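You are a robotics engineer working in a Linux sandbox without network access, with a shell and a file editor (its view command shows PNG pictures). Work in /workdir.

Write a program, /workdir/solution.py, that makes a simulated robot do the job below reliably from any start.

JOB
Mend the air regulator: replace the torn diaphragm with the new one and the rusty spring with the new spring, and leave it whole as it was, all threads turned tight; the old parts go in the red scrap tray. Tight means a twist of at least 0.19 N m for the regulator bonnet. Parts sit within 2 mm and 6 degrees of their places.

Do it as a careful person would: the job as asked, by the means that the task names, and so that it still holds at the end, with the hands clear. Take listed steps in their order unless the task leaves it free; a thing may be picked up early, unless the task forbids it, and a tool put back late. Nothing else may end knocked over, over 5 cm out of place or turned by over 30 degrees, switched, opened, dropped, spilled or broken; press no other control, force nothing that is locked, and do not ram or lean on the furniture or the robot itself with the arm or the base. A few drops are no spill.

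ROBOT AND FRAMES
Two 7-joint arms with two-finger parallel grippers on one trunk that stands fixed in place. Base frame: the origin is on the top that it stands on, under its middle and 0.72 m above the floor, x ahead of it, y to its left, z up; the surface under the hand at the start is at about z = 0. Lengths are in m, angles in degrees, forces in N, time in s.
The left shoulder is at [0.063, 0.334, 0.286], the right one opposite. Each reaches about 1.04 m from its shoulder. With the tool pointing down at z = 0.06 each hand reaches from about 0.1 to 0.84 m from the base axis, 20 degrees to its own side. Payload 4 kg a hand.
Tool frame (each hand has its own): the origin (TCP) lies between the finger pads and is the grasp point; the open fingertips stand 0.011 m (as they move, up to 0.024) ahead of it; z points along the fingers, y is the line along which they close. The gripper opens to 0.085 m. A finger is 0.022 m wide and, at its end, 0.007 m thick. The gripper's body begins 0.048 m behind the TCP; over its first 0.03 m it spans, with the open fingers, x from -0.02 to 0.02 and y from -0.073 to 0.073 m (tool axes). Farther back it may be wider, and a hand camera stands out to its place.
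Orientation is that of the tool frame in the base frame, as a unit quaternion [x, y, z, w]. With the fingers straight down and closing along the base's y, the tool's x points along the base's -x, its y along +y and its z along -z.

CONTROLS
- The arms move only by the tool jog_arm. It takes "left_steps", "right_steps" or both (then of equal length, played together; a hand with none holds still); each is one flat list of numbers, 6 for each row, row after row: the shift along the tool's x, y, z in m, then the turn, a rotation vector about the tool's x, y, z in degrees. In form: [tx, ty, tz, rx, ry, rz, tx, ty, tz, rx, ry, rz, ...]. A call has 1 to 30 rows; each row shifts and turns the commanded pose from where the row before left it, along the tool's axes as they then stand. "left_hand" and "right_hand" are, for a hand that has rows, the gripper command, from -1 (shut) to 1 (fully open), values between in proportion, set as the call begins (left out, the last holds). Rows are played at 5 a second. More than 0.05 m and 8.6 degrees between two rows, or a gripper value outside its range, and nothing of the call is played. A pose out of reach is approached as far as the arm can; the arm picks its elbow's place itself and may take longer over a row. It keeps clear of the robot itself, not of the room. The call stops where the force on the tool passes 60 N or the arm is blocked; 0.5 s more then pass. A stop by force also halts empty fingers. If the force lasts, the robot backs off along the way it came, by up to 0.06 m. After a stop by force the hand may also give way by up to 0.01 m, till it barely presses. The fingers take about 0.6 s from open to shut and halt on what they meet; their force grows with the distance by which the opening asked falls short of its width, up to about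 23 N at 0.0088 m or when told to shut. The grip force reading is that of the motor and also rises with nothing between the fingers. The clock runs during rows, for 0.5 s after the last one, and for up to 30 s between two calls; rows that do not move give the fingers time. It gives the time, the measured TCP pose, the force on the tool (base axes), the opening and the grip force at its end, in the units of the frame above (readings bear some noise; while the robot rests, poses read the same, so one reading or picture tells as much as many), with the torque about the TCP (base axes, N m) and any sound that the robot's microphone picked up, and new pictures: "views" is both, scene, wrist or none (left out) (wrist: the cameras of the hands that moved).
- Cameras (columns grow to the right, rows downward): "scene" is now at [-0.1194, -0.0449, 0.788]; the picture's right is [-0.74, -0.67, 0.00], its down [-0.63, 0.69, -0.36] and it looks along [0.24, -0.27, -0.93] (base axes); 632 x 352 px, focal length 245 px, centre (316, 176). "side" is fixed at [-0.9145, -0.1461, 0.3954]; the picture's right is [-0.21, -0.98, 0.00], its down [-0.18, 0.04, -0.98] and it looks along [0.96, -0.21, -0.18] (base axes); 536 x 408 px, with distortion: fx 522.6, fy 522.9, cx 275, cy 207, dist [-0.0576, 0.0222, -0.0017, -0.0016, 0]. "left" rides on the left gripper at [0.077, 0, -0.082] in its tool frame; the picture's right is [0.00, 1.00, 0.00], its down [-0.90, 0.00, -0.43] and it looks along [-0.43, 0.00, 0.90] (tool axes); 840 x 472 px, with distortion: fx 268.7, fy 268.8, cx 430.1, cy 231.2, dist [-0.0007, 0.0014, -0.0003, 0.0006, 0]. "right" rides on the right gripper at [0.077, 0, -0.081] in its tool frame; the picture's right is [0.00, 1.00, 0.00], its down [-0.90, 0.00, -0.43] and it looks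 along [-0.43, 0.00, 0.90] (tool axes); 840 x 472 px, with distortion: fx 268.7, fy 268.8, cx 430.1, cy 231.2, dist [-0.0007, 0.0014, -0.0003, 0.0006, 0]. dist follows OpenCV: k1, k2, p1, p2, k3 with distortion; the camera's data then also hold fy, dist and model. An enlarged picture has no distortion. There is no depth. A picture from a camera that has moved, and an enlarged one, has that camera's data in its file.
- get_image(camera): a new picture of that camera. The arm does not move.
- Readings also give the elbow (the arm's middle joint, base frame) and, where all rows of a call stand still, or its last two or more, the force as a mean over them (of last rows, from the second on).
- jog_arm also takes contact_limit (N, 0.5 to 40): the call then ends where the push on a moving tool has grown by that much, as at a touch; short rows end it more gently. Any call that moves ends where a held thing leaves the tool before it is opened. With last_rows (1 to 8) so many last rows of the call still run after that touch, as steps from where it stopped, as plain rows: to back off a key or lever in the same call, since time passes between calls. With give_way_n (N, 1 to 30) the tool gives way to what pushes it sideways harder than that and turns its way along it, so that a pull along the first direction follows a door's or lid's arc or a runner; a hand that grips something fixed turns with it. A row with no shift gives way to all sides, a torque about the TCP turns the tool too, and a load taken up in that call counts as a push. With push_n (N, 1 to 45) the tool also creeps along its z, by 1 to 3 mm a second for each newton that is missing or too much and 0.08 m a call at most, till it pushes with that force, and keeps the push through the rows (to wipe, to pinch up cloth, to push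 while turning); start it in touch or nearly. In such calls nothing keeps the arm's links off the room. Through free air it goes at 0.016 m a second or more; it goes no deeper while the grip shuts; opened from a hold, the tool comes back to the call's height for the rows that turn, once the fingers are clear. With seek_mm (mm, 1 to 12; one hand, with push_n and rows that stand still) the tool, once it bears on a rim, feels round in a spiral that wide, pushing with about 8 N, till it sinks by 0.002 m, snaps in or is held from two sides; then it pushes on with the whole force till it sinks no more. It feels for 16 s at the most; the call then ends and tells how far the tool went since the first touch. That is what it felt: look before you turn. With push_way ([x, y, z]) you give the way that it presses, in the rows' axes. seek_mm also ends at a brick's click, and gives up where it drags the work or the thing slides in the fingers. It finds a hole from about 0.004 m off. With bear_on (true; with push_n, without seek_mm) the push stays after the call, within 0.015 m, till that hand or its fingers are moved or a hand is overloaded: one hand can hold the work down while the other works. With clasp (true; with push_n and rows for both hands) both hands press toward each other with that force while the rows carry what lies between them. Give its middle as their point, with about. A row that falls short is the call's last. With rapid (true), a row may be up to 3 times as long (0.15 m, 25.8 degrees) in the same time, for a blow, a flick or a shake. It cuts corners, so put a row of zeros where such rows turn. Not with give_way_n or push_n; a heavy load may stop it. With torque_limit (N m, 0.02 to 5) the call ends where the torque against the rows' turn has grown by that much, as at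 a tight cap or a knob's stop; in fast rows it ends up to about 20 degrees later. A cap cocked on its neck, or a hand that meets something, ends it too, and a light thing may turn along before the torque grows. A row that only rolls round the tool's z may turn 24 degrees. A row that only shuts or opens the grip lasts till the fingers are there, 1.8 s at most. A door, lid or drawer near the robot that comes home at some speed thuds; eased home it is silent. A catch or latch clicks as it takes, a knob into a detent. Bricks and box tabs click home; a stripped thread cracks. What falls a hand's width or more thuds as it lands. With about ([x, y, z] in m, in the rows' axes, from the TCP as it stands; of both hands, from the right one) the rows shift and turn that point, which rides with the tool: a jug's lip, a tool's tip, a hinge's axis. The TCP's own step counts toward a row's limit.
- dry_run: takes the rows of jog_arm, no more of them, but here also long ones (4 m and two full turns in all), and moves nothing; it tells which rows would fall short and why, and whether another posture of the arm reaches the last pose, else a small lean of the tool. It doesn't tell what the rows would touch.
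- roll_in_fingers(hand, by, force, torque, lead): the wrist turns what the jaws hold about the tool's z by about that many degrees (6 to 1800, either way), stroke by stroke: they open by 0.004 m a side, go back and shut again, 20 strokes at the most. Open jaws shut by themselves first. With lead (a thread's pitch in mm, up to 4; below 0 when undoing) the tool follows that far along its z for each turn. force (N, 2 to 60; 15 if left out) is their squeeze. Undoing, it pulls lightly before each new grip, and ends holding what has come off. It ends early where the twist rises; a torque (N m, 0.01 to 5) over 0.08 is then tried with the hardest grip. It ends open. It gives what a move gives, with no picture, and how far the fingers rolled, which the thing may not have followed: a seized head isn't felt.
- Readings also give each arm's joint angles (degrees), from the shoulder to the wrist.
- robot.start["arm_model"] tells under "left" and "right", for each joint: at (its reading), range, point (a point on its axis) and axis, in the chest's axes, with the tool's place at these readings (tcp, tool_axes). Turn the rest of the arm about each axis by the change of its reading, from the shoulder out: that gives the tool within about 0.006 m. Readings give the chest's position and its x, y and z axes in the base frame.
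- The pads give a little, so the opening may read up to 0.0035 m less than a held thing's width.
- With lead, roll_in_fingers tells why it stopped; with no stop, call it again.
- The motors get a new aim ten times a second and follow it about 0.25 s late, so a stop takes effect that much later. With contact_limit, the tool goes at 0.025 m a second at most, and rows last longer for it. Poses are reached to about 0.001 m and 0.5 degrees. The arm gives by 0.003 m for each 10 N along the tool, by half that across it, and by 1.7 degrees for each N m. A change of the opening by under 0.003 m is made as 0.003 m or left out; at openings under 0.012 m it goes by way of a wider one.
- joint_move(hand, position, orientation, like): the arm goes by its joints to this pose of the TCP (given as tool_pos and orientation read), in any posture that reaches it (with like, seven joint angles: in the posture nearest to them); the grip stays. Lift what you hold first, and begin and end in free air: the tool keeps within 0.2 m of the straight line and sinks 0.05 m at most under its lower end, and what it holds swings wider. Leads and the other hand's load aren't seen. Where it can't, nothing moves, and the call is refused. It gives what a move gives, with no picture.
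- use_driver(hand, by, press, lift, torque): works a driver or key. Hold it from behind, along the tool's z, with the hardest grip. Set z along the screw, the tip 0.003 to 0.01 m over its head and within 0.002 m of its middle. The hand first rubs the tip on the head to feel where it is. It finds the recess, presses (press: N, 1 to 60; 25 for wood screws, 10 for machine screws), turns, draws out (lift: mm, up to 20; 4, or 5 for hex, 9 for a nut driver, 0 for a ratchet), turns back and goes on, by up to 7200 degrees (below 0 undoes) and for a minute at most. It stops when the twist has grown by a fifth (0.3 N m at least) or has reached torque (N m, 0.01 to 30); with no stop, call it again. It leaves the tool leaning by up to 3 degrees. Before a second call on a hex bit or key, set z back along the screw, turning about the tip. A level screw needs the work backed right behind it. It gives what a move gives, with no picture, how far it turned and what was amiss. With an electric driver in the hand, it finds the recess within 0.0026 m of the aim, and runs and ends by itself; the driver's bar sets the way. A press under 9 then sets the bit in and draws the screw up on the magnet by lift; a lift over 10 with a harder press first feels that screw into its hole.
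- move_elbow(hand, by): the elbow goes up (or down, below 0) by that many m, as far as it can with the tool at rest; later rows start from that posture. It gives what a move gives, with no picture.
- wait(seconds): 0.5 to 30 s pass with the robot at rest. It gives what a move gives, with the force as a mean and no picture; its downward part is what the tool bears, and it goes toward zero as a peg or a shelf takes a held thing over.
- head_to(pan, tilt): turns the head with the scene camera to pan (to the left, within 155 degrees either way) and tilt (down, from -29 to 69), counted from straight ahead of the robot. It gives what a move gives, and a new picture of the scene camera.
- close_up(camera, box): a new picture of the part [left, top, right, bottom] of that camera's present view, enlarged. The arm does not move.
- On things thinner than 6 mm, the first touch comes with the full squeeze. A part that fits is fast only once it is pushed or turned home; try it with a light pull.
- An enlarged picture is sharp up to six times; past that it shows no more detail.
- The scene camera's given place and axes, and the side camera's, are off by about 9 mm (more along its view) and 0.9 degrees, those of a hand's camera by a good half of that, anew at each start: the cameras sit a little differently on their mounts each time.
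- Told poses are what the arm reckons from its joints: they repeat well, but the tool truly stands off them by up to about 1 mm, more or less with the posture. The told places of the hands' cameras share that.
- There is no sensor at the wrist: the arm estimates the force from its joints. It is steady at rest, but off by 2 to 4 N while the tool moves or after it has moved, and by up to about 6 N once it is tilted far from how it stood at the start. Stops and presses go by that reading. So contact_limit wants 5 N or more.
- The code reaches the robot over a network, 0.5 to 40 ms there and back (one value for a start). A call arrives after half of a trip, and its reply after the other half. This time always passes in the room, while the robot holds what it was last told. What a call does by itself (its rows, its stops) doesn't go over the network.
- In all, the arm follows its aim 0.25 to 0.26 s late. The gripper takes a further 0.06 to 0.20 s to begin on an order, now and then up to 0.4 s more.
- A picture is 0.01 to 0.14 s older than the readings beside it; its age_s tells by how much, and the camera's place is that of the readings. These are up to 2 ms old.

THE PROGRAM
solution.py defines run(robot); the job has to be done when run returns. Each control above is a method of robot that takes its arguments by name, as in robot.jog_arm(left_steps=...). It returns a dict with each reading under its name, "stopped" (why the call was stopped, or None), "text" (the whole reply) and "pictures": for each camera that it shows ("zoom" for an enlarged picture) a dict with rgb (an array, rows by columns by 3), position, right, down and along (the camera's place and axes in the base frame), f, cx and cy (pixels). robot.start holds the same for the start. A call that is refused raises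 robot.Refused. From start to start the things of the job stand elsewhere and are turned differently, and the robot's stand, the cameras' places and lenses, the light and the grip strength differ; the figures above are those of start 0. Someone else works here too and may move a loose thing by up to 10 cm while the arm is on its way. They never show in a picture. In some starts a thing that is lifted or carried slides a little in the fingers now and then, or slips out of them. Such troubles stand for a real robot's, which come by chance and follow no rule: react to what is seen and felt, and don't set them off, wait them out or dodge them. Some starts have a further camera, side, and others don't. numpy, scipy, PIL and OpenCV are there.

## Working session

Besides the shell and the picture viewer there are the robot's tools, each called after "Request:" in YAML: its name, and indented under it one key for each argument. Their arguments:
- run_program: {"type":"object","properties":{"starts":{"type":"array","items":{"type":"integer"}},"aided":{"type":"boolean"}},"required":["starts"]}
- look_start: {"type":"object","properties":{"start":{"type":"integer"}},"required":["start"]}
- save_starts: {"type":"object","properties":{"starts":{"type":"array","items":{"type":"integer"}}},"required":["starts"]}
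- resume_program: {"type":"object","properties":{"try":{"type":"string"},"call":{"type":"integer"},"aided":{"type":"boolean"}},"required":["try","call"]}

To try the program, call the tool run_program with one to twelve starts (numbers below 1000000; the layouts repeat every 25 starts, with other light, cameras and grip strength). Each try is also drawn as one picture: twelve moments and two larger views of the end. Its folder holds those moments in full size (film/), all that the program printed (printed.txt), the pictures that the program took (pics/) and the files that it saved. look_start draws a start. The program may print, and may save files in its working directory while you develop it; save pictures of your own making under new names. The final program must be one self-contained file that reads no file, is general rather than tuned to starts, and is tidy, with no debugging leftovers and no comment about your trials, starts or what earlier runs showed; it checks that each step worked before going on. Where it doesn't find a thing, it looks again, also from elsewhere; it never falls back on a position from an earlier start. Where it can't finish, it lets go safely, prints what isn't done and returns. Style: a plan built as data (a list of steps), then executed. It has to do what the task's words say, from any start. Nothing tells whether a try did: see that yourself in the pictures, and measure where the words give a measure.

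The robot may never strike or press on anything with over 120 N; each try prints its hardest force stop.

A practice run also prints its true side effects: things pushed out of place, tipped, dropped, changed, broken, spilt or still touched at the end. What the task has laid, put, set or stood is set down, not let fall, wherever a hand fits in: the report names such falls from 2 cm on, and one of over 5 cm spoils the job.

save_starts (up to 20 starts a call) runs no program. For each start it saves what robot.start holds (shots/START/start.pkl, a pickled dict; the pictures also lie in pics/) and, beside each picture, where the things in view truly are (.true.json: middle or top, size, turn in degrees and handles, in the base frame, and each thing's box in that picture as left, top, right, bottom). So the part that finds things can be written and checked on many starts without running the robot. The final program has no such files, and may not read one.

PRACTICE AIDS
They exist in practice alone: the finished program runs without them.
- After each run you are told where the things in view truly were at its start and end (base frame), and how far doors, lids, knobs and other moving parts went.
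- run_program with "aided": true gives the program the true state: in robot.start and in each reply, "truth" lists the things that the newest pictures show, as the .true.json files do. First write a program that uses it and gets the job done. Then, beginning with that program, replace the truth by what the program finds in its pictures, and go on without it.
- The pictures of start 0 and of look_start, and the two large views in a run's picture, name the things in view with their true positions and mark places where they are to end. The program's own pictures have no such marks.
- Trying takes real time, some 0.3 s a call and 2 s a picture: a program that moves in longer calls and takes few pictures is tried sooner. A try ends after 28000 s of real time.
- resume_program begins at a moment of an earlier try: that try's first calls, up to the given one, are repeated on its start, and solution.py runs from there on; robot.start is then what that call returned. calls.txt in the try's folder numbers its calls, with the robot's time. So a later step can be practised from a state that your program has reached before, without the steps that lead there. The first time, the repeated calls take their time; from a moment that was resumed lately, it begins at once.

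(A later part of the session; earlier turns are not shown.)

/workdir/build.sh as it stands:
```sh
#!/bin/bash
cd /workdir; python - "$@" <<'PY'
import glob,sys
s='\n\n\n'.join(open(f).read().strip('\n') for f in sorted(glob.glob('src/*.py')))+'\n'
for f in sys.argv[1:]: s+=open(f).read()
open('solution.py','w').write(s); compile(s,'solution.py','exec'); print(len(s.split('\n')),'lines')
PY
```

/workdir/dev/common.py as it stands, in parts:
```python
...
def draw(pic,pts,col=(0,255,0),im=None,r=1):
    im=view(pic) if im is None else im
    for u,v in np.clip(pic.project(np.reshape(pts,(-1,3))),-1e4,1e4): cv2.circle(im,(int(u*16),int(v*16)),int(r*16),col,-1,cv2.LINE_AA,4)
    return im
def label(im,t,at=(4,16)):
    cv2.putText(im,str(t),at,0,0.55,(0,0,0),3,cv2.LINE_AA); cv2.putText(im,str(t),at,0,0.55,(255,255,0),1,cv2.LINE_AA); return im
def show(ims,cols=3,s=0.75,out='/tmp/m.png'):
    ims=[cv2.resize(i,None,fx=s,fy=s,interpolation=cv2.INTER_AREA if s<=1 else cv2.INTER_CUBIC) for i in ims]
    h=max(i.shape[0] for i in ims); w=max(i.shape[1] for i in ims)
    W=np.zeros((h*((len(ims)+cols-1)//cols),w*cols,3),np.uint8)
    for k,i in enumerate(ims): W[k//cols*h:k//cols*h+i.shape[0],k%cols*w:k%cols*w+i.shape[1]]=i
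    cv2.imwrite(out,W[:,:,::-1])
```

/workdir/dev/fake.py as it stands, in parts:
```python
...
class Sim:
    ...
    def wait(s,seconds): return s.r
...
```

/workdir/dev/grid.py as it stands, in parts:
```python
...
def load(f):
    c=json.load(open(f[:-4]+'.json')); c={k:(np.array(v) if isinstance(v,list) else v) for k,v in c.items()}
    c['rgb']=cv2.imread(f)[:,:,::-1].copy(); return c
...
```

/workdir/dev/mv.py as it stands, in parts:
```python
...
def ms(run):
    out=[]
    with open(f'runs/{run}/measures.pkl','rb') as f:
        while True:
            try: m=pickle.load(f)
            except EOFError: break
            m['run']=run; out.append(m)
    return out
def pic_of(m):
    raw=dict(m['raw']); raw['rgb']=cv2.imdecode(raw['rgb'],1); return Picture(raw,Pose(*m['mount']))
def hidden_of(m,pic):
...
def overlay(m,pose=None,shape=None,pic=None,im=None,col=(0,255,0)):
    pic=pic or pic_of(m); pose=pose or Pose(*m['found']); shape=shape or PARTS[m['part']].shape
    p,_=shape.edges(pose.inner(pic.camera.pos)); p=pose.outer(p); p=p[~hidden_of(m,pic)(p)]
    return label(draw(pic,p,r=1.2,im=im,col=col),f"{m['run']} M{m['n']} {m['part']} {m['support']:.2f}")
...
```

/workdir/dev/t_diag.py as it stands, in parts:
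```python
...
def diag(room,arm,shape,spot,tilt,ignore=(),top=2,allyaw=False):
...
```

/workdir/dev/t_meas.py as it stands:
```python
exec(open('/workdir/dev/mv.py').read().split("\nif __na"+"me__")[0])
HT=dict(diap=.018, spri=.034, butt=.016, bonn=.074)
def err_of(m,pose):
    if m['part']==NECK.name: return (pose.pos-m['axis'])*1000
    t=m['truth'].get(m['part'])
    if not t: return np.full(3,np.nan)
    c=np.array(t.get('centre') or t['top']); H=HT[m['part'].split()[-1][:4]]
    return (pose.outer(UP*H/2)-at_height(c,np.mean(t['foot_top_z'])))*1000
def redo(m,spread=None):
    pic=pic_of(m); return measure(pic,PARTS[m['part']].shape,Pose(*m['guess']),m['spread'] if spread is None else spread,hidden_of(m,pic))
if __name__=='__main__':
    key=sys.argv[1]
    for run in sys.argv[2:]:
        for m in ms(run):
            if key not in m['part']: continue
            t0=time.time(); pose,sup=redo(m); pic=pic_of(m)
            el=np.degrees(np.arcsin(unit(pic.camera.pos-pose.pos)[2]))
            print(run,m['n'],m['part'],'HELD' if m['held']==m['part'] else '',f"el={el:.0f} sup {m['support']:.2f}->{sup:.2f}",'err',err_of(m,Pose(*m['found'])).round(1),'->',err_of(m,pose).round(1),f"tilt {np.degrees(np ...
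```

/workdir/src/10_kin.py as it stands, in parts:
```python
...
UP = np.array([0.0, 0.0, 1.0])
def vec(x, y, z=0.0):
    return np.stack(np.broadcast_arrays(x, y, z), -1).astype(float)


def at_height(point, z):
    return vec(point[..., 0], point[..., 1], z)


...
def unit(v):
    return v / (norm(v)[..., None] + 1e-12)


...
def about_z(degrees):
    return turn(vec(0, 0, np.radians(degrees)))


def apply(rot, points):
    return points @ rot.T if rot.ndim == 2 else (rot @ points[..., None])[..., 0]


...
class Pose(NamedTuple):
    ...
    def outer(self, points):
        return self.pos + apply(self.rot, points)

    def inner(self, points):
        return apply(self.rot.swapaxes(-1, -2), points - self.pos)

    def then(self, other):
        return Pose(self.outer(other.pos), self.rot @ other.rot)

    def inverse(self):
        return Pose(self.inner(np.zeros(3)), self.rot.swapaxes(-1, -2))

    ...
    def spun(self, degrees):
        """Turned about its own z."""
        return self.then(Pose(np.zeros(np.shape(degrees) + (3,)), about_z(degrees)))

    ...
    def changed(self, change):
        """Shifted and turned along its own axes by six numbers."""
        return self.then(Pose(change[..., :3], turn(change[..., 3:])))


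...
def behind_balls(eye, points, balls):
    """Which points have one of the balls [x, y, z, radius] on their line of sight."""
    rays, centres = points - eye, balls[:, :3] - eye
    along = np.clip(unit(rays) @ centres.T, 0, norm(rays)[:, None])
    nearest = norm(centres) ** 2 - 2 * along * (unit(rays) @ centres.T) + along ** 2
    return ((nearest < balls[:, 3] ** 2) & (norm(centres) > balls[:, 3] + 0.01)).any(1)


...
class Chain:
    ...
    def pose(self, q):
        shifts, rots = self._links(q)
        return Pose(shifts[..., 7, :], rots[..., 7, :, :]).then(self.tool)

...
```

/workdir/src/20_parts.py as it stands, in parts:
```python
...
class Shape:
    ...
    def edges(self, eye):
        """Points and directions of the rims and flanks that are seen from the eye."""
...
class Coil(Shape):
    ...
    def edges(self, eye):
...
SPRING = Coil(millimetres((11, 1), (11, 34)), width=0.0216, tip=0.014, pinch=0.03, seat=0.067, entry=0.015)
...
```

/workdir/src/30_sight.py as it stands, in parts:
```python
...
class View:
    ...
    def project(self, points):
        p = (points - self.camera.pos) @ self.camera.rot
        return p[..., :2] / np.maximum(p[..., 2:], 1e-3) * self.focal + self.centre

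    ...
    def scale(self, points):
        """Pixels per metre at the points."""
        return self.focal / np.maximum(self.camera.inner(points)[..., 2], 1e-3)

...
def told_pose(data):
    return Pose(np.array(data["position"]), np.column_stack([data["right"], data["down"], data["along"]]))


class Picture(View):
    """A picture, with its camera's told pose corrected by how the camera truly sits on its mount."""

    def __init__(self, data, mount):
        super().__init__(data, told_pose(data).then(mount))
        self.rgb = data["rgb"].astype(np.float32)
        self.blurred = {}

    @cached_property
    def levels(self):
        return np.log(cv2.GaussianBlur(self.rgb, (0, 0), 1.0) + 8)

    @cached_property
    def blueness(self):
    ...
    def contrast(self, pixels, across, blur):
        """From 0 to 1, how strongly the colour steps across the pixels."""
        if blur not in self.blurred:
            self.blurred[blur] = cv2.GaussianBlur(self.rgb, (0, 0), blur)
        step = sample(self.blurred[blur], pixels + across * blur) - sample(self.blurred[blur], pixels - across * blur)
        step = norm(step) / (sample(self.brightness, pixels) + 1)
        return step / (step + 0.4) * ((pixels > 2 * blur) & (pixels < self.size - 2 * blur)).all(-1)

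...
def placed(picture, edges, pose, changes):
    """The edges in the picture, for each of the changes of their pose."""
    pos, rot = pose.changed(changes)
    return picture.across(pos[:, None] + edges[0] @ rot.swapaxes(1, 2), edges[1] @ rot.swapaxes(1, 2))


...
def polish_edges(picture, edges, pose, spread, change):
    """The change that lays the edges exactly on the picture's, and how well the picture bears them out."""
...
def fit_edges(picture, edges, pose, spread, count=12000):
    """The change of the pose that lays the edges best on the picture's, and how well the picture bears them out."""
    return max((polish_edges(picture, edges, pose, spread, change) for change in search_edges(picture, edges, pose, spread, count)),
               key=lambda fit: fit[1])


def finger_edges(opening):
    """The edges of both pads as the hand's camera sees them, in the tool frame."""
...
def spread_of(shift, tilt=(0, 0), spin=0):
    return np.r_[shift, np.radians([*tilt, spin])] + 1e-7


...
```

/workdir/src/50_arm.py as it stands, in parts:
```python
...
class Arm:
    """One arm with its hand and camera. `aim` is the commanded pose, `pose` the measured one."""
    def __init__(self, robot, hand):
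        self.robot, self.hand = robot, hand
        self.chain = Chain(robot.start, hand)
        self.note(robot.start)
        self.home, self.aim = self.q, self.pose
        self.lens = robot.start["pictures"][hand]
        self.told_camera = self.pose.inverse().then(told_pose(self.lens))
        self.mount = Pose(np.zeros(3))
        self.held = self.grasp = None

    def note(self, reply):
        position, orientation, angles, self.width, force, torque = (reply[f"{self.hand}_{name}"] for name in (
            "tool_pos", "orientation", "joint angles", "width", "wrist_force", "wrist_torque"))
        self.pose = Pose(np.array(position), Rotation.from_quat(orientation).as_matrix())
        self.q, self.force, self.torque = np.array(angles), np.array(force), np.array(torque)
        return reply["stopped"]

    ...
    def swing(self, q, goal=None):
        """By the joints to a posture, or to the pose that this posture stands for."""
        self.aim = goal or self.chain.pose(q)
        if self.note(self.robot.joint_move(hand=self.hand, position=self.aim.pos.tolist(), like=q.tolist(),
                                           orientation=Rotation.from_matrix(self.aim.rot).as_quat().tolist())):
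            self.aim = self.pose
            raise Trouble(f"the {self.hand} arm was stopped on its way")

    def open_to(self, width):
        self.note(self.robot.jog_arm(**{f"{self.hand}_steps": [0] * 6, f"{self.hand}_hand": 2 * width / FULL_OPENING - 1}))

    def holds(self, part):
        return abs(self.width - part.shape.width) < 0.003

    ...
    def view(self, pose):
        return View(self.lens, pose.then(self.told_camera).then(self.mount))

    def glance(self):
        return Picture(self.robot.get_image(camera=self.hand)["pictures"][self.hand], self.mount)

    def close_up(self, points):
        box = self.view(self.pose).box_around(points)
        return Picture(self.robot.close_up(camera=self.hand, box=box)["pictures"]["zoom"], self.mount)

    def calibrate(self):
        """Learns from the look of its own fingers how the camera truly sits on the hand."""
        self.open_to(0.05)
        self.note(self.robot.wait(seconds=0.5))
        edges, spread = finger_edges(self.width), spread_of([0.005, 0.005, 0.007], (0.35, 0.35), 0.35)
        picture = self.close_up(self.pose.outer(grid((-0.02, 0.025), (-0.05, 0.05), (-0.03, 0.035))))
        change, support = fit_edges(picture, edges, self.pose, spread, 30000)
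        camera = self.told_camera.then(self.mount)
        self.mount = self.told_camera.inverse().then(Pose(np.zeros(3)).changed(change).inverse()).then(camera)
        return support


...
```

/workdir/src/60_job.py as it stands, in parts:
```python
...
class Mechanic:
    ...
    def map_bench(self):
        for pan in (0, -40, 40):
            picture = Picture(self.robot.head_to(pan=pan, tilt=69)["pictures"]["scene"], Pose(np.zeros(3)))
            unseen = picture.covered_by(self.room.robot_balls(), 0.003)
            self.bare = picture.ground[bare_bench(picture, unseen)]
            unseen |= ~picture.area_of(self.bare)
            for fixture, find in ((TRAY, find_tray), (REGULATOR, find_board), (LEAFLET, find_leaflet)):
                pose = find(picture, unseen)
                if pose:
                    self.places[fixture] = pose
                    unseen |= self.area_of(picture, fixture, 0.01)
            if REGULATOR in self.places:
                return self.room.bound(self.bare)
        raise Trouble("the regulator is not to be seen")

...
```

```bash
cd /workdir && python - <<'EOF'
exec(open('/workdir/dev/t_meas.py').read().split("\nif __na"+"me__")[0])
ims=[]
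for m in ms('019_start17'):
    if m['n'] in (7,8,10,11,14,17,19,20):
        tool=Pose(*m['pose']); r=m['raw']; c=tool.inverse().then(told_pose(r)); pic=pic_of(m)
        print(m['n'],m['hand'],m['width'],{k:v for k,v in r.items() if k not in('rgb','position','right','down','along')},(c.pos*1000).round(2),Rotation.from_matrix(c.rot).as_rotvec(degrees=True).round(2),pic.project(Pose(*m['guess']).pos),(m['mount'][0]*1000).round(1))
        if m['n'] in (8,11,17,20): ims.append(label(draw(pic,tool.outer(finger_edges(m['width'])[0]),r=1.5),m['n']))
show(ims,2,0.9)
EOF
```

```text
7 left 0.0443 {'f': 838.8, 'cx': 437.8, 'cy': 242.3, 'age_s': 0.032} [ 77.24   0.19 -81.55] [-20.01 -20.02  88.4 ] [425.9779 151.8751] [2.2 3.9 3.2]
8 left 0.0349 {'f': 490.7, 'cx': 437.1, 'cy': 102.3, 'age_s': 0.031} [ 77.23   0.19 -81.54] [-19.97 -20.05  88.33] [429.2211 121.5202] [2.2 3.9 3.2]
10 right 0.032 {'f': 1612.8, 'cx': 390.6, 'cy': 385.4, 'age_s': 0.045} [ 76.8    0.84 -80.68] [-19.93 -19.95  88.45] [403.9676 204.7858] [-3.6 -0.8 -6. ]
11 right 0.022 {'f': 1367.9, 'cx': 387.6, 'cy': 21.6, 'age_s': 0.016} [ 76.93   1.37 -80.5 ] [-19.98 -20.04  88.42] [400.4007 184.3934] [-3.6 -0.8 -6. ]
14 right 0.0216 {'f': 1016.3, 'cx': 394.2, 'cy': 88.3, 'age_s': 0.022} [ 78.15   1.1  -80.52] [-20.01 -20.06  88.35] [406.397  140.6609] [-3.6 -0.8 -6. ]
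17 right 0.014 {'f': 1100.7, 'cx': 394.1, 'cy': 108.8, 'age_s': 0.029} [ 78.16   0.68 -80.72] [-20.08 -19.93  88.34] [408.7694 214.7519] [-3.6 -0.8 -6. ]
19 right 0.0238 {'f': 1163.5, 'cx': 398.8, 'cy': 426.3, 'age_s': 0.048} [ 77.45   1.27 -80.56] [-19.98 -20.01  88.43] [408.7514 223.6778] [-3.6 -0.8 -6. ]
20 right 0.014 {'f': 1100.7, 'cx': 394.1, 'cy': 104.8, 'age_s': 0.044} [ 77.56   1.11 -80.59] [-20.07 -19.93  88.31] [404.965  211.0313] [-3.6 -0.8 -6. ]
```

View /tmp/m.png

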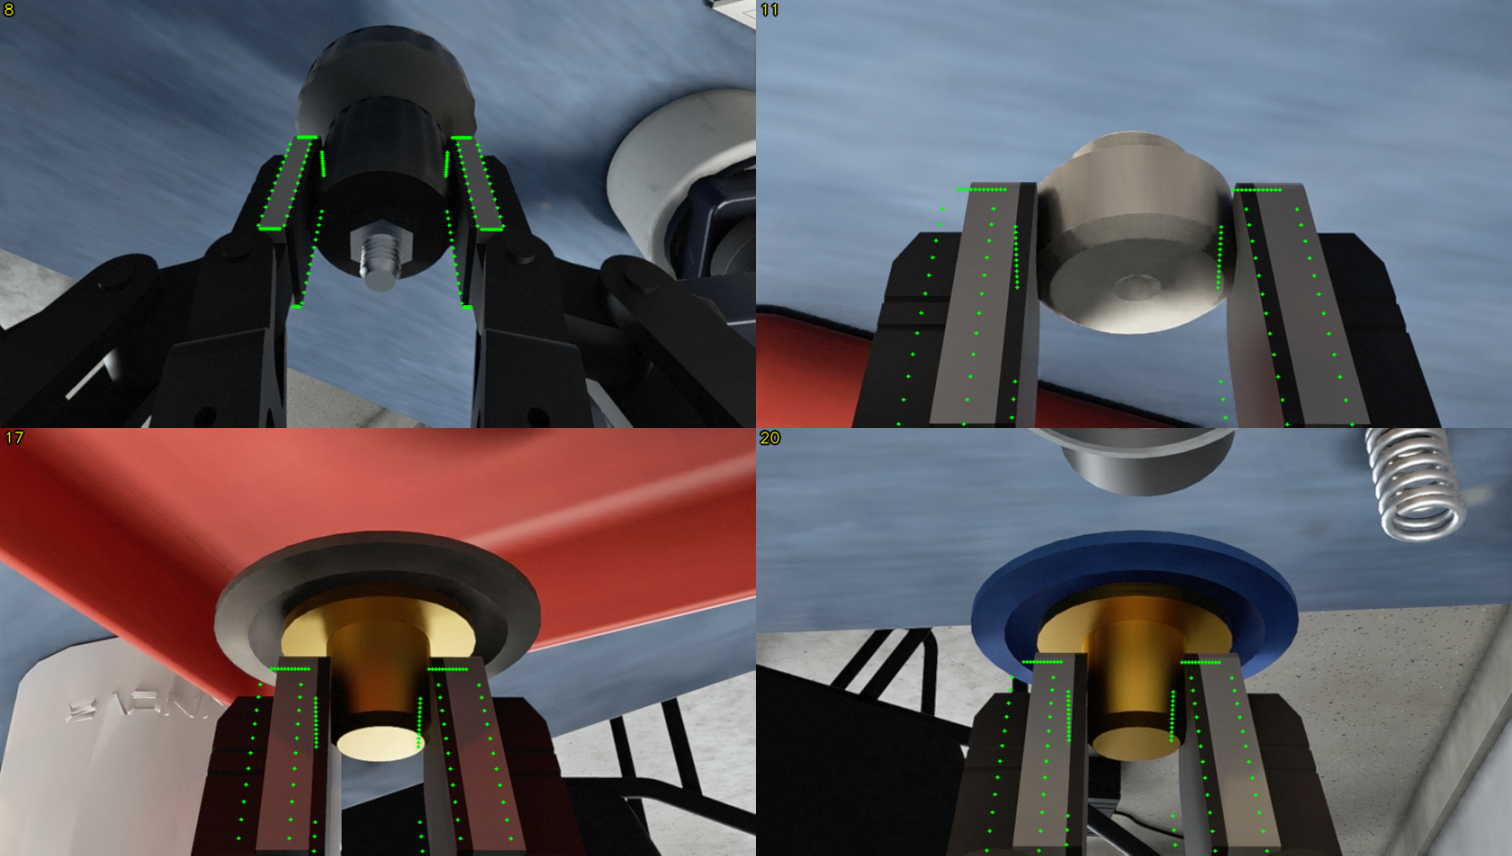

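```bash
cd /workdir && cat > dev/e12.py <<'EOF'


np.set_printoptions(precision=2, suppress=True, linewidth=220)
def run(robot):
    arm=Arm(robot,'right'); print('start',arm.told_camera.pos*1000)
    for q in ([28.5, 36.0, -0.2, 107.6, 12.9, 54.4, 22.1],[43.1, 23.1, -0.8, 113.7, 14.7, 75.1, 17.4],[10,20,0,100,0,60,-100],[28.5, 26.0, -0.2, 107.6, 12.9, 54.4, 122.1]):
        q=np.array(q,float); q[1]-=6; arm.swing(q); print('after swing',(arm.pose.pos-arm.aim.pos)*1000)
        for i in range(3):
            r=robot.close_up(camera='right',box=[300,150,500,262]); c=told_pose(r['pictures']['zoom'])
            if i==0 and q[0]==43.1: print(list(r))
            print('  ',r.get('time_s'),'cam in old tool',arm.pose.inner(c.pos)*1000, r.get('right_tool_pos') and (np.array(r['right_tool_pos'])-arm.aim.pos)*1000, r.get('right_orientation'))
            arm.note(robot.wait(seconds=0.5)); print('   waited',(arm.pose.pos-arm.aim.pos)*1000)
EOF
./build.sh dev/e12.py
```

```text
1323 lines
```

Request:
run_program:
  starts: [17]
  aided: true

```text
start 17: the program crashed; ended at 0 s after 1 calls; force stops 0; side effects: none; picture: runs/021_start17/film.png
truly, at the start (base frame, m): new diaphragm middle [0.163, -0.209, 0.009], turned -40.0 degrees; new spring middle [0.003, -0.259, 0.017], turned 97.0 degrees; regulator bonnet middle [0.025, -0.138, 0.094], turned -45.0 degrees; scrap top [0.225, -0.369, 0.004], turned -60.0 degrees; regulator leaflet middle [0.221, 0.061, 0.133], turned -33.0 degrees; red scrap tray middle [0.225, -0.369, 0.015], turned -60.0 degrees
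truly, at the end (base frame, m): new diaphragm middle [0.163, -0.209, 0.009], turned -40.0 degrees; new spring middle [0.003, -0.259, 0.017], turned 97.0 degrees; regulator bonnet middle [0.025, -0.138, 0.094], turned -45.0 degrees; scrap top [0.225, -0.369, 0.004], turned -60.0 degrees; regulator leaflet middle [0.221, 0.061, 0.133], turned -33.0 degrees; red scrap tray middle [0.225, -0.369, 0.015], turned -60.0 degrees
start [ 76.   -0.5 -80.5]
Traceback (most recent call last):
  File "solution.py", line 1317, in run
    q=np.array(q,float); q[1]-=6; arm.swing(q); print('after swing',(arm.pose.pos-arm.aim.pos)*1000)
                                  ~~~~~~~~~^^^
  File "solution.py", line 754, in swing
    if self.note(self.robot.joint_move(hand=self.hand, position=self.aim.pos.tolist(), like=q.tolist(),
                 ~~~~~~~~~~~~~~~~~~~~~^^^^^^^^^^^^^^^^^^^^^^^^^^^^^^^^^^^^^^^^^^^^^^^^^^^^^^^^^^^^^^^^^
Refused: it found no way there; nothing moved
```

Request:
run_program:
  starts: [3]
  aided: true

```text
start 3: the program ran to its end; ended at 39 s after 28 calls; force stops 0; side effects: none; picture: runs/022_start3/film.png
truly, at the start (base frame, m): new diaphragm middle [0.094, 0.07, 0.009], turned 48.0 degrees; new spring middle [0.207, 0.083, 0.017], turned -87.0 degrees; regulator bonnet middle [0.12, 0.185, 0.094], turned -90.0 degrees; scrap top [0.177, -0.088, 0.004], turned -93.0 degrees; regulator leaflet middle [0.482, 0.164, 0.133], turned -85.0 degrees; red scrap tray middle [0.177, -0.088, 0.015], turned -93.0 degrees
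truly, at the end (base frame, m): new diaphragm middle [0.094, 0.07, 0.009], turned 48.0 degrees; new spring middle [0.207, 0.083, 0.017], turned -87.0 degrees; regulator bonnet middle [0.12, 0.185, 0.094], turned -90.0 degrees; scrap top [0.177, -0.088, 0.004], turned -93.0 degrees; red scrap tray middle [0.177, -0.088, 0.015], turned -93.0 degrees; regulator leaflet middle [0.482, 0.164, 0.133], turned -85.0 degrees
start [ 76.1    0.26 -80.5 ]
after swing [-0.31 -0.06 -0.03]
   None cam in old tool [ 78.11   0.8  -80.47] None None
   waited [-0.11  0.24  0.27]
   None cam in old tool [ 77.95   0.77 -80.54] None None
   waited [-0.11  0.24  0.27]
   None cam in old tool [ 77.98   0.76 -80.44] None None
   waited [-0.11  0.24  0.27]
after swing [-0.15  0.22 -0.13]
['stopped', 'text', '4.20 times; it has an f, cx and cy of its own', 'truth', 'pictures']
   None cam in old tool [ 77.71   0.73 -80.88] None None
   waited [ 0.15  0.12 -0.43]
   None cam in old tool [ 77.78   1.   -80.79] None None
   waited [ 0.15  0.12 -0.43]
   None cam in old tool [ 77.74   1.   -80.88] None None
   waited [ 0.15  0.12 -0.43]
after swing [-0.41  0.41  0.07]
   None cam in old tool [ 76.66  -1.18 -79.99] None None
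   waited [-0.51  0.41 -0.13]
   None cam in old tool [ 76.56  -1.29 -80.08] None None
   waited [-0.51  0.41 -0.03]
   None cam in old tool [ 76.66  -1.27 -79.98] None None
   waited [-0.51  0.41 -0.03]
after swing [-0.07  0.26 -0.43]
   None cam in old tool [ 76.07   0.86 -80.26] None None
   waited [-0.07  0.26 -0.33]
   None cam in old tool [ 76.07   0.86 -80.26] None None
   waited [-0.07  0.26 -0.33]
   None cam in old tool [ 76.07   0.86 -80.26] None None
   waited [-0.07  0.26 -0.33]
```

```bash
cd /workdir && python - <<'EOF'
s=open('src/30_sight.py').read()
s=s.replace('''    """A picture, with its camera's told pose corrected by how the camera truly sits on its mount."""

    def __init__(self, data, mount):
        super().__init__(data, told_pose(data).then(mount))
''','''    """A picture taken by a camera at a pose."""

    def __init__(self, data, camera):
        super().__init__(data, camera)
''')
open('src/30_sight.py','w').write(s)
s=open('src/50_arm.py').read()
s=s.replace('''        self.told_camera = self.pose.inverse().then(told_pose(self.lens))
        self.mount = Pose(np.zeros(3))
''','''        self.camera = self.pose.inverse().then(told_pose(self.lens))
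''')
s=s.replace("pose.then(self.told_camera).then(self.mount))","pose.then(self.camera))")
s=s.replace('["pictures"][self.hand], self.mount)','["pictures"][self.hand], self.pose.then(self.camera))').replace('["pictures"]["zoom"], self.mount)','["pictures"]["zoom"], self.pose.then(self.camera))')
s=s.replace('''        camera = self.told_camera.then(self.mount)
        self.mount = self.told_camera.inverse().then(Pose(np.zeros(3)).changed(change).inverse()).then(camera)
''','''        self.camera = Pose(np.zeros(3)).changed(change).inverse().then(self.camera)
''')
s=s.replace('''        self.open_to(0.05)
        self.note(self.robot.wait(seconds=0.5))
''','''        self.open_to(0.05)
        self.settle()
''')
s=s.replace('''    def holds(self, part):''','''    def settle(self):
        self.note(self.robot.wait(seconds=0.5))

    def holds(self, part):''')
open('src/50_arm.py','w').write(s)
s=open('src/60_job.py').read()
s=s.replace('''            picture = Picture(self.robot.head_to(pan=pan, tilt=69)["pictures"]["scene"], Pose(np.zeros(3)))
''','''            data = self.robot.head_to(pan=pan, tilt=69)["pictures"]["scene"]
            picture = Picture(data, told_pose(data))
''')
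open('src/60_job.py','w').write(s)
s=open('dev/mv.py').read()
s=s.replace("return Picture(raw,Pose(*m['mount']))","""
    if 'camera' not in m:
        st=pickle.load(open(f"shots/{m['run'].split('start')[1]}/start.pkl",'rb')); h=m['hand']
        t=Pose(np.array(st[h+'_tool_pos']),Rotation.from_quat(st[h+'_orientation']).as_matrix())
        m['camera']=t.inverse().then(told_pose(st['pictures'][h])).then(Pose(*m['mount']))
    return Picture(raw,Pose(*m['pose']).then(Pose(*m['camera'])))""").replace("1); \n","1)\n")
open('dev/mv.py','w').write(s)
EOF
grep -n "Picture(" dev/t_plan.py dev/t_survey.py dev/fake.py; R="019_start0 019_start3 019_start9 019_start17"; for k in neck diaphragm bonnet button spring; do python dev/t_meas.py $k $R | sed 's/019_start//; s/err \[[^]]*\] ->//; s/sup [0-9.]*->//; s/ [0-9.]*s$//' | awk '{ if (length($0)>0) print }' ; done | sort -s -n -k1,1 -k2,2 | uniq | grep -v '[0-9][0-9]\.[0-9 ].*\]'
```

```text
dev/t_plan.py:6:    pic=Picture(d['head'],NOMOUNT); robot=pic.covered_by(room.robot_balls(),0.003); bare=bare_bench(pic,robot)
dev/t_survey.py:5:    t0=time.time(); pic=Picture(d['head'],NOMOUNT)
0 0 regulator bonnet  el=67 0.41  [0.3 0.6 0.1] tilt 0.0
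0 1 regulator bonnet  el=67 0.41  [0.2 0.5 0.1] tilt 0.0
0 2 regulator bonnet  el=67 0.42  [0.2 0.5 0.1] tilt 0.0
0 4 new diaphragm  el=52 0.46  [-0.  -0.5  0. ] tilt 0.0
0 5 new spring  el=79 0.18  [ 2.6 -2.6  0. ] tilt 0.0
0 6 regulator bonnet  el=59 0.44  [-0.   0.3  0.9] tilt 0.0
0 7 regulator bonnet HELD el=46 0.42  [-0.6  0.4  0.6] tilt 0.2
0 8 regulator bonnet  el=58 0.40  [-0.9 -0.2  0.7] tilt 0.0
0 9 spring button  el=57 0.34  [-1.  -0.6  0.7] tilt 0.0
0 10 spring button HELD el=45 0.41  [ 0.4 -0.4  1.2] tilt 0.5
0 11 spring button  el=57 0.41  [-1.1  0.   0.7] tilt 0.0
0 12 rusty spring  el=46 0.36  [-2.   0.2 -0.1] tilt 0.0
0 13 rusty spring HELD el=31 0.37  [-0.4 -0.8  0.8] tilt 0.9
0 14 rusty spring  el=44 0.27  [-1.5 -3.4 -0.4] tilt 0.0
0 15 torn diaphragm  el=43 0.40  [ 0.3 -1.   0.3] tilt 0.0
0 16 torn diaphragm HELD el=27 0.49  [-0.8 -1.   0. ] tilt 0.1
0 17 torn diaphragm  el=43 0.47  [-1.2 -0.6  0.2] tilt 0.0
0 18 new diaphragm  el=36 0.52  [-0.3 -0.3  0.2] tilt 0.0
0 19 new diaphragm HELD el=18 0.46  [-0.1 -0.1  0.5] tilt 0.1
0 20 regulator's neck  el=38 0.16  [0.2 1.1 0.2] tilt 0.0
0 21 new diaphragm HELD el=18 0.42  [-0.6 -1.   0.6] tilt 5.3
0 22 regulator's neck  el=38 0.31  [ 0.1 -0.9 -0.1] tilt 0.0
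0 23 new diaphragm HELD el=13 0.45  [-0.6 -0.3  0. ] tilt 3.7
0 24 regulator's neck  el=35 0.32  [ 0.2 -0.7 -0.1] tilt 0.0
3 0 regulator bonnet  el=76 0.41  [-0.6 -0.7  0.3] tilt 0.0
3 1 new diaphragm  el=76 0.44  [-1.8 -0.9  0. ] tilt 0.0
3 3 new spring  el=87 0.26  [0.7 0.1 0. ] tilt 0.0
3 4 regulator bonnet  el=69 0.43  [-1.   0.2  0.2] tilt 0.0
3 5 regulator bonnet HELD el=60 0.38  [-0.9 -0.2  0.6] tilt 0.5
3 6 regulator bonnet  el=69 0.41  [-1.3  0.6  0. ] tilt 0.0
3 7 spring button  el=64 0.32  [-0.5  0.   0.5] tilt 0.0
3 8 spring button HELD el=54 0.41  [-0.2 -0.4  1.6] tilt 0.2
3 9 spring button  el=63 0.34  [-0.8 -0.   0.7] tilt 0.0
3 10 rusty spring  el=59 0.32  [-1.7  0.4 -0.5] tilt 0.0
3 11 rusty spring HELD el=48 0.39  [-2.  -0.9 -0.5] tilt 1.3
3 12 rusty spring  el=58 0.23  [-2.3 -0.7 -0.5] tilt 0.0
3 13 torn diaphragm  el=57 0.37  [-1.4 -0.2  0.5] tilt 0.0
3 14 torn diaphragm HELD el=46 0.43  [-0.6 -0.4  1. ] tilt 0.7
3 15 torn diaphragm  el=57 0.46  [-1.1 -0.1  0.4] tilt 0.0
3 16 new diaphragm  el=51 0.45  [-0.9 -0.5  0.5] tilt 0.0
3 17 new diaphragm HELD el=37 0.48  [-0.9 -0.6  0.7] tilt 0.2
3 18 regulator's neck  el=52 0.33  [-1.4 -0.7 -0.1] tilt 0.0
3 19 new diaphragm  el=51 0.39  [-0.9 -0.3  1.1] tilt 0.0
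3 20 new spring  el=64 0.24  [-1.2 -1.2 -0.2] tilt 0.0
3 21 new spring HELD el=56 0.34  [-1.3 -1.8 -0.4] tilt 1.4
3 22 regulator's neck  el=66 0.35  [-1.8 -1.  -0.9] tilt 0.0
3 23 new spring  el=64 0.28  [-1.9 -1.2 -0.6] tilt 0.7
3 24 spring button  el=64 0.37  [-1.2 -0.2  1.3] tilt 0.0
3 25 spring button HELD el=54 0.41  [-1.  -0.5  1.3] tilt 0.1
3 26 regulator's neck  el=68 0.32  [-2.  -0.3 -0.9] tilt 0.0
3 27 spring button  el=64 0.30  [-0.5  0.4  1.6] tilt 0.1
3 28 regulator bonnet  el=69 0.40  [-0.8  0.2  0.8] tilt 0.0
3 29 regulator bonnet HELD el=60 0.35  [-1.3 -0.4  0.6] tilt 0.2
3 30 regulator's neck  el=69 0.49  [-1.7 -1.4 -0.8] tilt 0.0
9 0 regulator bonnet  el=69 0.43  [ 0.1 -0.2  0.3] tilt 0.0
9 3 new diaphragm  el=78 0.45  [-0.5  0.8  0. ] tilt 0.0
9 6 new spring  el=73 0.23  [-1.2  1.2 -0. ] tilt 0.0
9 7 regulator bonnet  el=71 0.46  [-0.4  0.3  0.2] tilt 0.0
9 8 regulator bonnet HELD el=64 0.38  [ 0.2 -0.3  0.3] tilt 0.1
9 9 regulator bonnet HELD el=65 0.34  [-0.1  0.1  0. ] tilt 1.0
9 10 regulator bonnet HELD el=65 0.34  [-0.3  0.3  0.1] tilt 0.7
17 0 regulator bonnet  el=72 0.42  [-0.7  1.2  0. ] tilt 0.0
17 1 regulator bonnet  el=72 0.42  [-0.7  1.2  0.1] tilt 0.0
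17 3 new diaphragm  el=62 0.46  [-0.9 -1.   0. ] tilt 0.0
17 4 new spring  el=58 0.27  [-1.7 -2.6 -0.2] tilt 0.0
17 5 regulator bonnet  el=70 0.41  [0.9 0.3 0.3] tilt 0.0
17 6 regulator bonnet  el=70 0.40  [0.9 0.3 0.2] tilt 0.0
17 7 regulator bonnet  el=70 0.40  [0.8 0.3 0.2] tilt 0.0
17 8 regulator bonnet HELD el=63 0.35  [ 0.8  0.3 -0.1] tilt 0.7
17 9 regulator bonnet  el=70 0.40  [ 0.8 -0.1 -0.1] tilt 0.0
17 10 spring button  el=51 0.32  [-0.4 -0.2  0.5] tilt 0.0
17 11 spring button HELD el=38 0.32  [ 0.3 -0.1  0.3] tilt 0.3
17 12 spring button  el=51 0.37  [ 0.3 -0.   0.7] tilt 0.0
17 13 rusty spring  el=47 0.34  [-1.1 -1.1 -0.4] tilt 0.0
17 14 rusty spring HELD el=32 0.39  [-0.3 -0.4  0.3] tilt 1.8
17 15 rusty spring  el=46 0.29  [-2.4 -1.2 -0.3] tilt 0.0
17 16 torn diaphragm  el=44 0.23  [-1.6 -1.4  0.1] tilt 0.0
17 17 torn diaphragm HELD el=29 0.51  [ 0.  -0.3  0.3] tilt 0.4
17 18 torn diaphragm  el=44 0.47  [-0.2 -0.1  0.3] tilt 0.0
17 19 new diaphragm  el=45 0.47  [-0.3 -0.   0.4] tilt 0.0
17 20 new diaphragm HELD el=29 0.50  [-0.4  0.5  0.1] tilt 0.1
17 21 regulator's neck  el=47 0.33  [-1.3 -0.  -0.2] tilt 0.0
17 22 new diaphragm HELD el=28 0.50  [-0.2  0.6  0.3] tilt 1.9
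17 23 regulator's neck  el=45 0.32  [-0.9 -0.2 -0.2] tilt 0.0
17 24 new diaphragm HELD el=28 0.43  [0.6 0.2 0.5] tilt 3.5
17 25 regulator's neck  el=45 0.32  [-0.8 -0.4 -0.4] tilt 0.0
```

```bash
cd /workdir && python - <<'EOF'
exec(open('/workdir/dev/t_meas.py').read().split("\nif __na"+"me__")[0])
M0=ms('019_start0'); M3=ms('019_start3'); M17=ms('019_start17')
def best_spin(m):
    pic=pic_of(m); sh=SPRING; pose=Pose(*m['guess']); hid=hidden_of(m,pic); spread=np.r_[m['spread'][:5],.25]; out=[]
    for spin in sh.spins:
        p,t=(apply(about_z(spin),e) for e in sh.edges(pose.spun(spin).inner(pic.camera.pos))); s=~hid(pose.outer(p))
        ch,sup=fit_edges(pic,(p[s],t[s]),pose,spread); out.append((sup,pose.changed(ch).spun(spin)))
    return max(out,key=lambda o:o[0])
ims=[]
for m in (M0[12],M0[13],M0[14],M3[20],M3[21],M3[23]):
    s,p=best_spin(m); im=overlay(m,p); c=pic_of(m).project(p.outer(UP*.017)).astype(int); x0=np.clip(c[0]-150,0,540); y0=np.clip(c[1]-180,0,112)
    ims.append(label(im[y0:y0+360,x0:x0+300].copy(),f'{s:.2f}',(4,350)))
show(ims,3,1.7)
EOF
```

```text
(no output)
```

View /tmp/m.png

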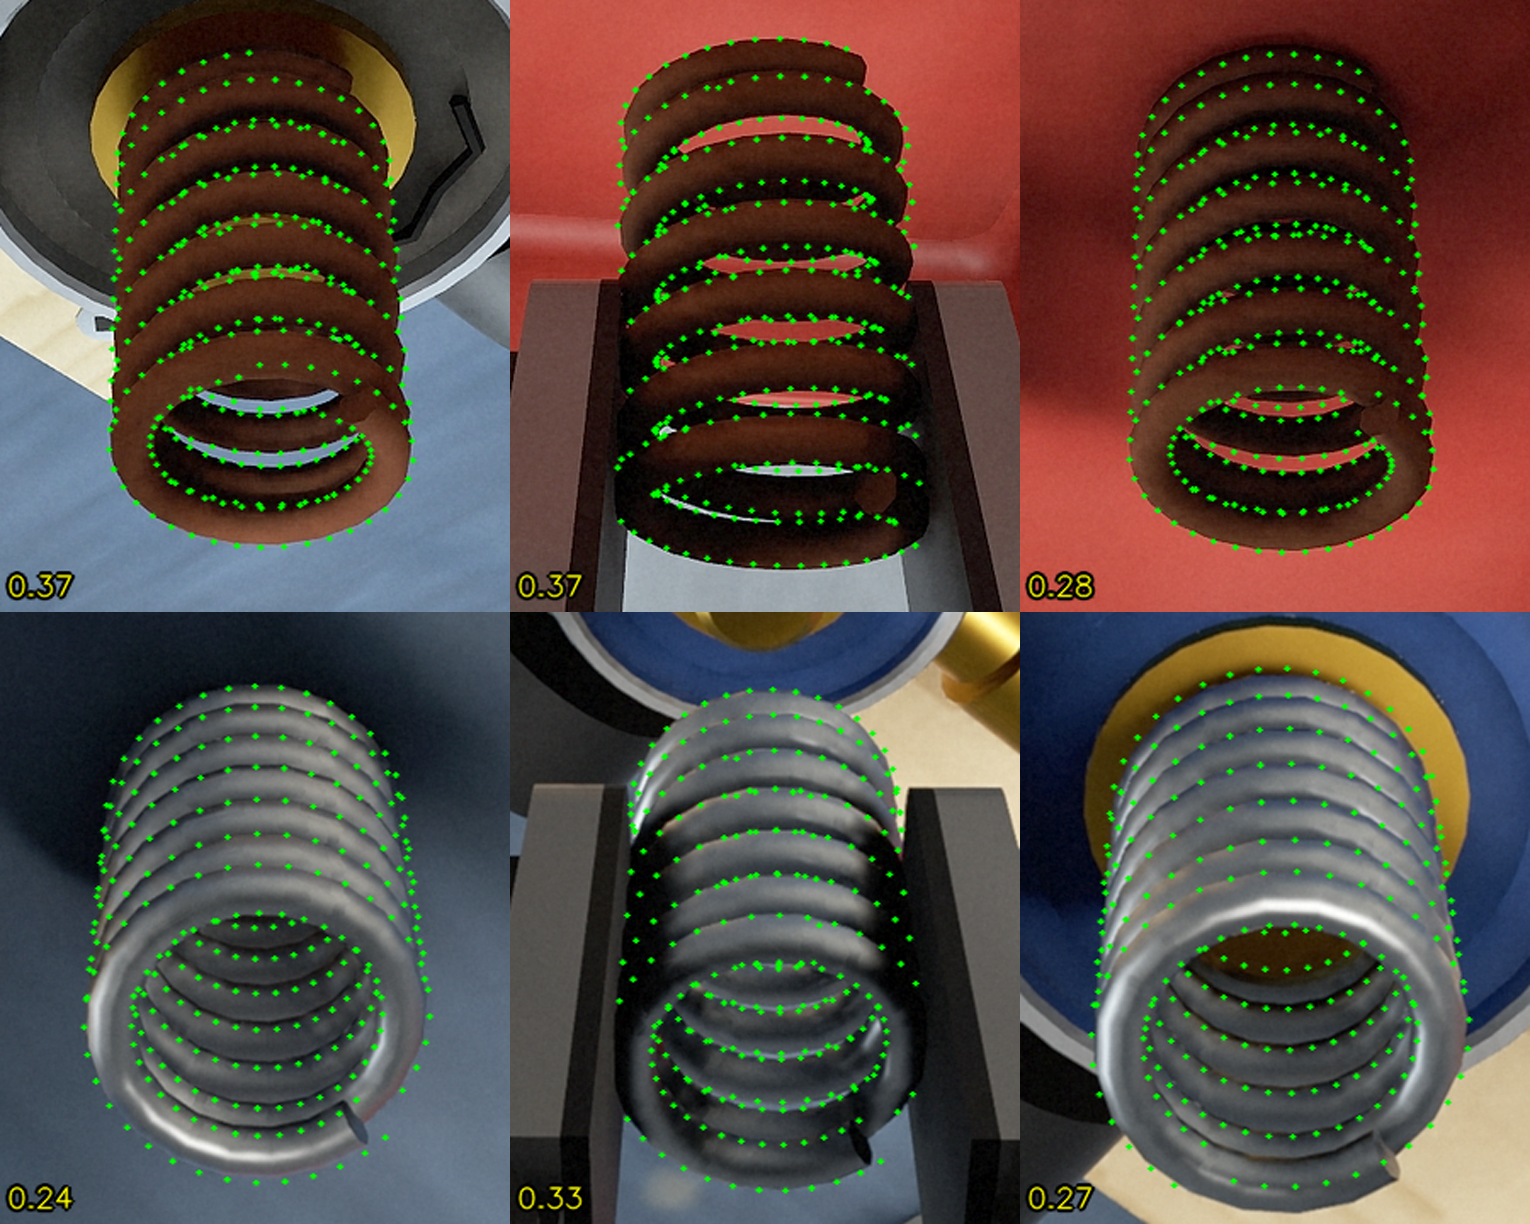

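```bash
cd /workdir && cat > dev/t_coil.py <<'EOF'
exec(open('/workdir/dev/t_meas.py').read().split("\nif __na"+"me__")[0])
def coil_edges(P,eye,seen=None):
    R,wire,*zs=P/1000; turns=np.linspace(0,7,253); a=2*np.pi*turns
    mid=vec(R*np.cos(a),R*np.sin(a),np.interp(turns,np.arange(8),zs)); t=unit(np.gradient(mid,axis=0)); s=unit(np.cross(t,mid-eye))*wire
    p,t=np.vstack([mid+s,mid-s]),np.vstack([t,t])
    if seen is None: seen=~behind_balls(eye,p,np.column_stack([mid,np.full(len(mid),.93*wire)]))
    return p,t,seen
P=np.array([9.4,1.45,1.5,4.5,9.5,14.5,19.5,24.5,29.5,32.5])
items=[]
for run in sys.argv[1:]:
    for m in ms(run):
        if m['part'] not in('new spring','rusty spring') or m['support']<.2: continue
        pic=pic_of(m); pose=Pose(*m['guess']); hid=hidden_of(m,pic); out=[]
        held=m['held']==m['part']
        if not held: pose=Pose(at_height(pose.pos,m['truth'][m['part']]['foot_top_z'][0]),pose.rot)
        spread=np.r_[spread_of([.002,.002,.002] if held else [.002,.002,.0003],(1,2) if held else (0,0))[:5],.25]
        for spin in SPRING.spins:
            at=pose.spun(spin); p,t,s=coil_edges(P,at.inner(pic.camera.pos)); s&=~hid(at.outer(p))
            ch,sup=fit_edges(pic,(p[s],t[s]),at,spread,5000); out.append((sup,at,ch))
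        sup,at,ch=max(out,key=lambda o:o[0]); items.append([m,pic,hid,at,ch,spread])
for it in range(8):
    n=len(P); A=np.zeros((n,n)); b=np.zeros(n); sups=[]
    for item in items:
        m,pic,hid,at,ch,spread=item; eye=at.changed(ch).inner(pic.camera.pos); p,t,s=coil_edges(P,eye); s&=~hid(at.changed(ch).outer(p))
        ch,sup=polish_edges(pic,(p[s],t[s]),at,spread,ch); item[4]=ch; sups.append(sup)
        px,ac=placed(pic,(p[s],t[s]),at,ch+np.vstack([np.zeros(6),np.eye(6)*1e-5])); scale=pic.scale(at.pos)
        off=np.linspace(-1,1,21)*.0005*scale; c=pic.contrast(px[0,:,None]+ac[0,:,None]*off[:,None],ac[0,:,None],1.); best=c.argmax(1); e=off[best]
        w=c.max(1)*(abs(best-10)<10)/(1+(2.5*e/off[-1])**2)*30/len(e)/(1e-4*scale)**2
        J=((px[1:]-px[0])*ac[0]).sum(-1)/1e-5
        K=np.array([((pic.project(at.changed(ch).outer(coil_edges(P+d,eye,s)[0][s]))-px[0])*ac[0]).sum(-1)/.01 for d in np.eye(n)*.01])
        Hi=np.linalg.inv(J*w@J.T+np.diag(spread**-2)); C=K*w@J.T
        A+=K*w@K.T-C@Hi@C.T; b+=K*w@e-C@Hi@(J*w@e-ch/spread**2)
    P=P+np.linalg.solve(A+np.eye(n)*2,b); print(P.round(2),np.mean(sups).round(3))
print(np.round(sups,2)); print([err_of(m,at.changed(ch)).round(1).tolist() for m,pic,hid,at,ch,sp in items])
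EOF
python dev/t_coil.py 019_start{0,3,9,17}
```

```text
[ 9.35  1.47  1.61  4.46  9.45 14.48 19.51 24.57 29.62 32.46] 0.298
[ 9.31  1.5   1.7   4.45  9.45 14.48 19.55 24.68 29.75 32.46] 0.306
[ 9.28  1.51  1.77  4.47  9.47 14.5  19.61 24.79 29.87 32.48] 0.311
[ 9.25  1.53  1.85  4.5   9.52 14.56 19.69 24.9  29.97 32.52] 0.313
[ 9.22  1.54  1.95  4.55  9.6  14.65 19.79 25.01 30.08 32.59] 0.313
[ 9.21  1.54  2.06  4.6   9.7  14.74 19.91 25.12 30.19 32.67] 0.314
[ 9.19  1.55  2.15  4.66  9.78 14.84 20.   25.22 30.29 32.75] 0.314
[ 9.18  1.55  2.25  4.74  9.87 14.96 20.11 25.34 30.4  32.84] 0.315
[0.16 0.41 0.51 0.26 0.26 0.34 0.42 0.28 0.25 0.37 0.29 0.23 0.26 0.36 0.31]
[[3.6, -2.2, 0.0], [-0.4, 0.3, 0.1], [-0.3, -0.4, 0.4], [-1.0, -1.8, 0.1], [0.2, 0.2, 0.0], [-1.4, 0.2, 0.1], [-1.1, -0.5, 0.0], [-1.6, -0.4, 0.0], [-0.6, -0.4, -0.1], [-0.5, -1.1, 0.3], [-1.4, -0.7, 0.0], [-0.6, 0.9, -0.0], [-1.5, -2.4, -0.0], [-0.3, -0.1, -0.1], [-0.7, -0.1, 0.0]]
```

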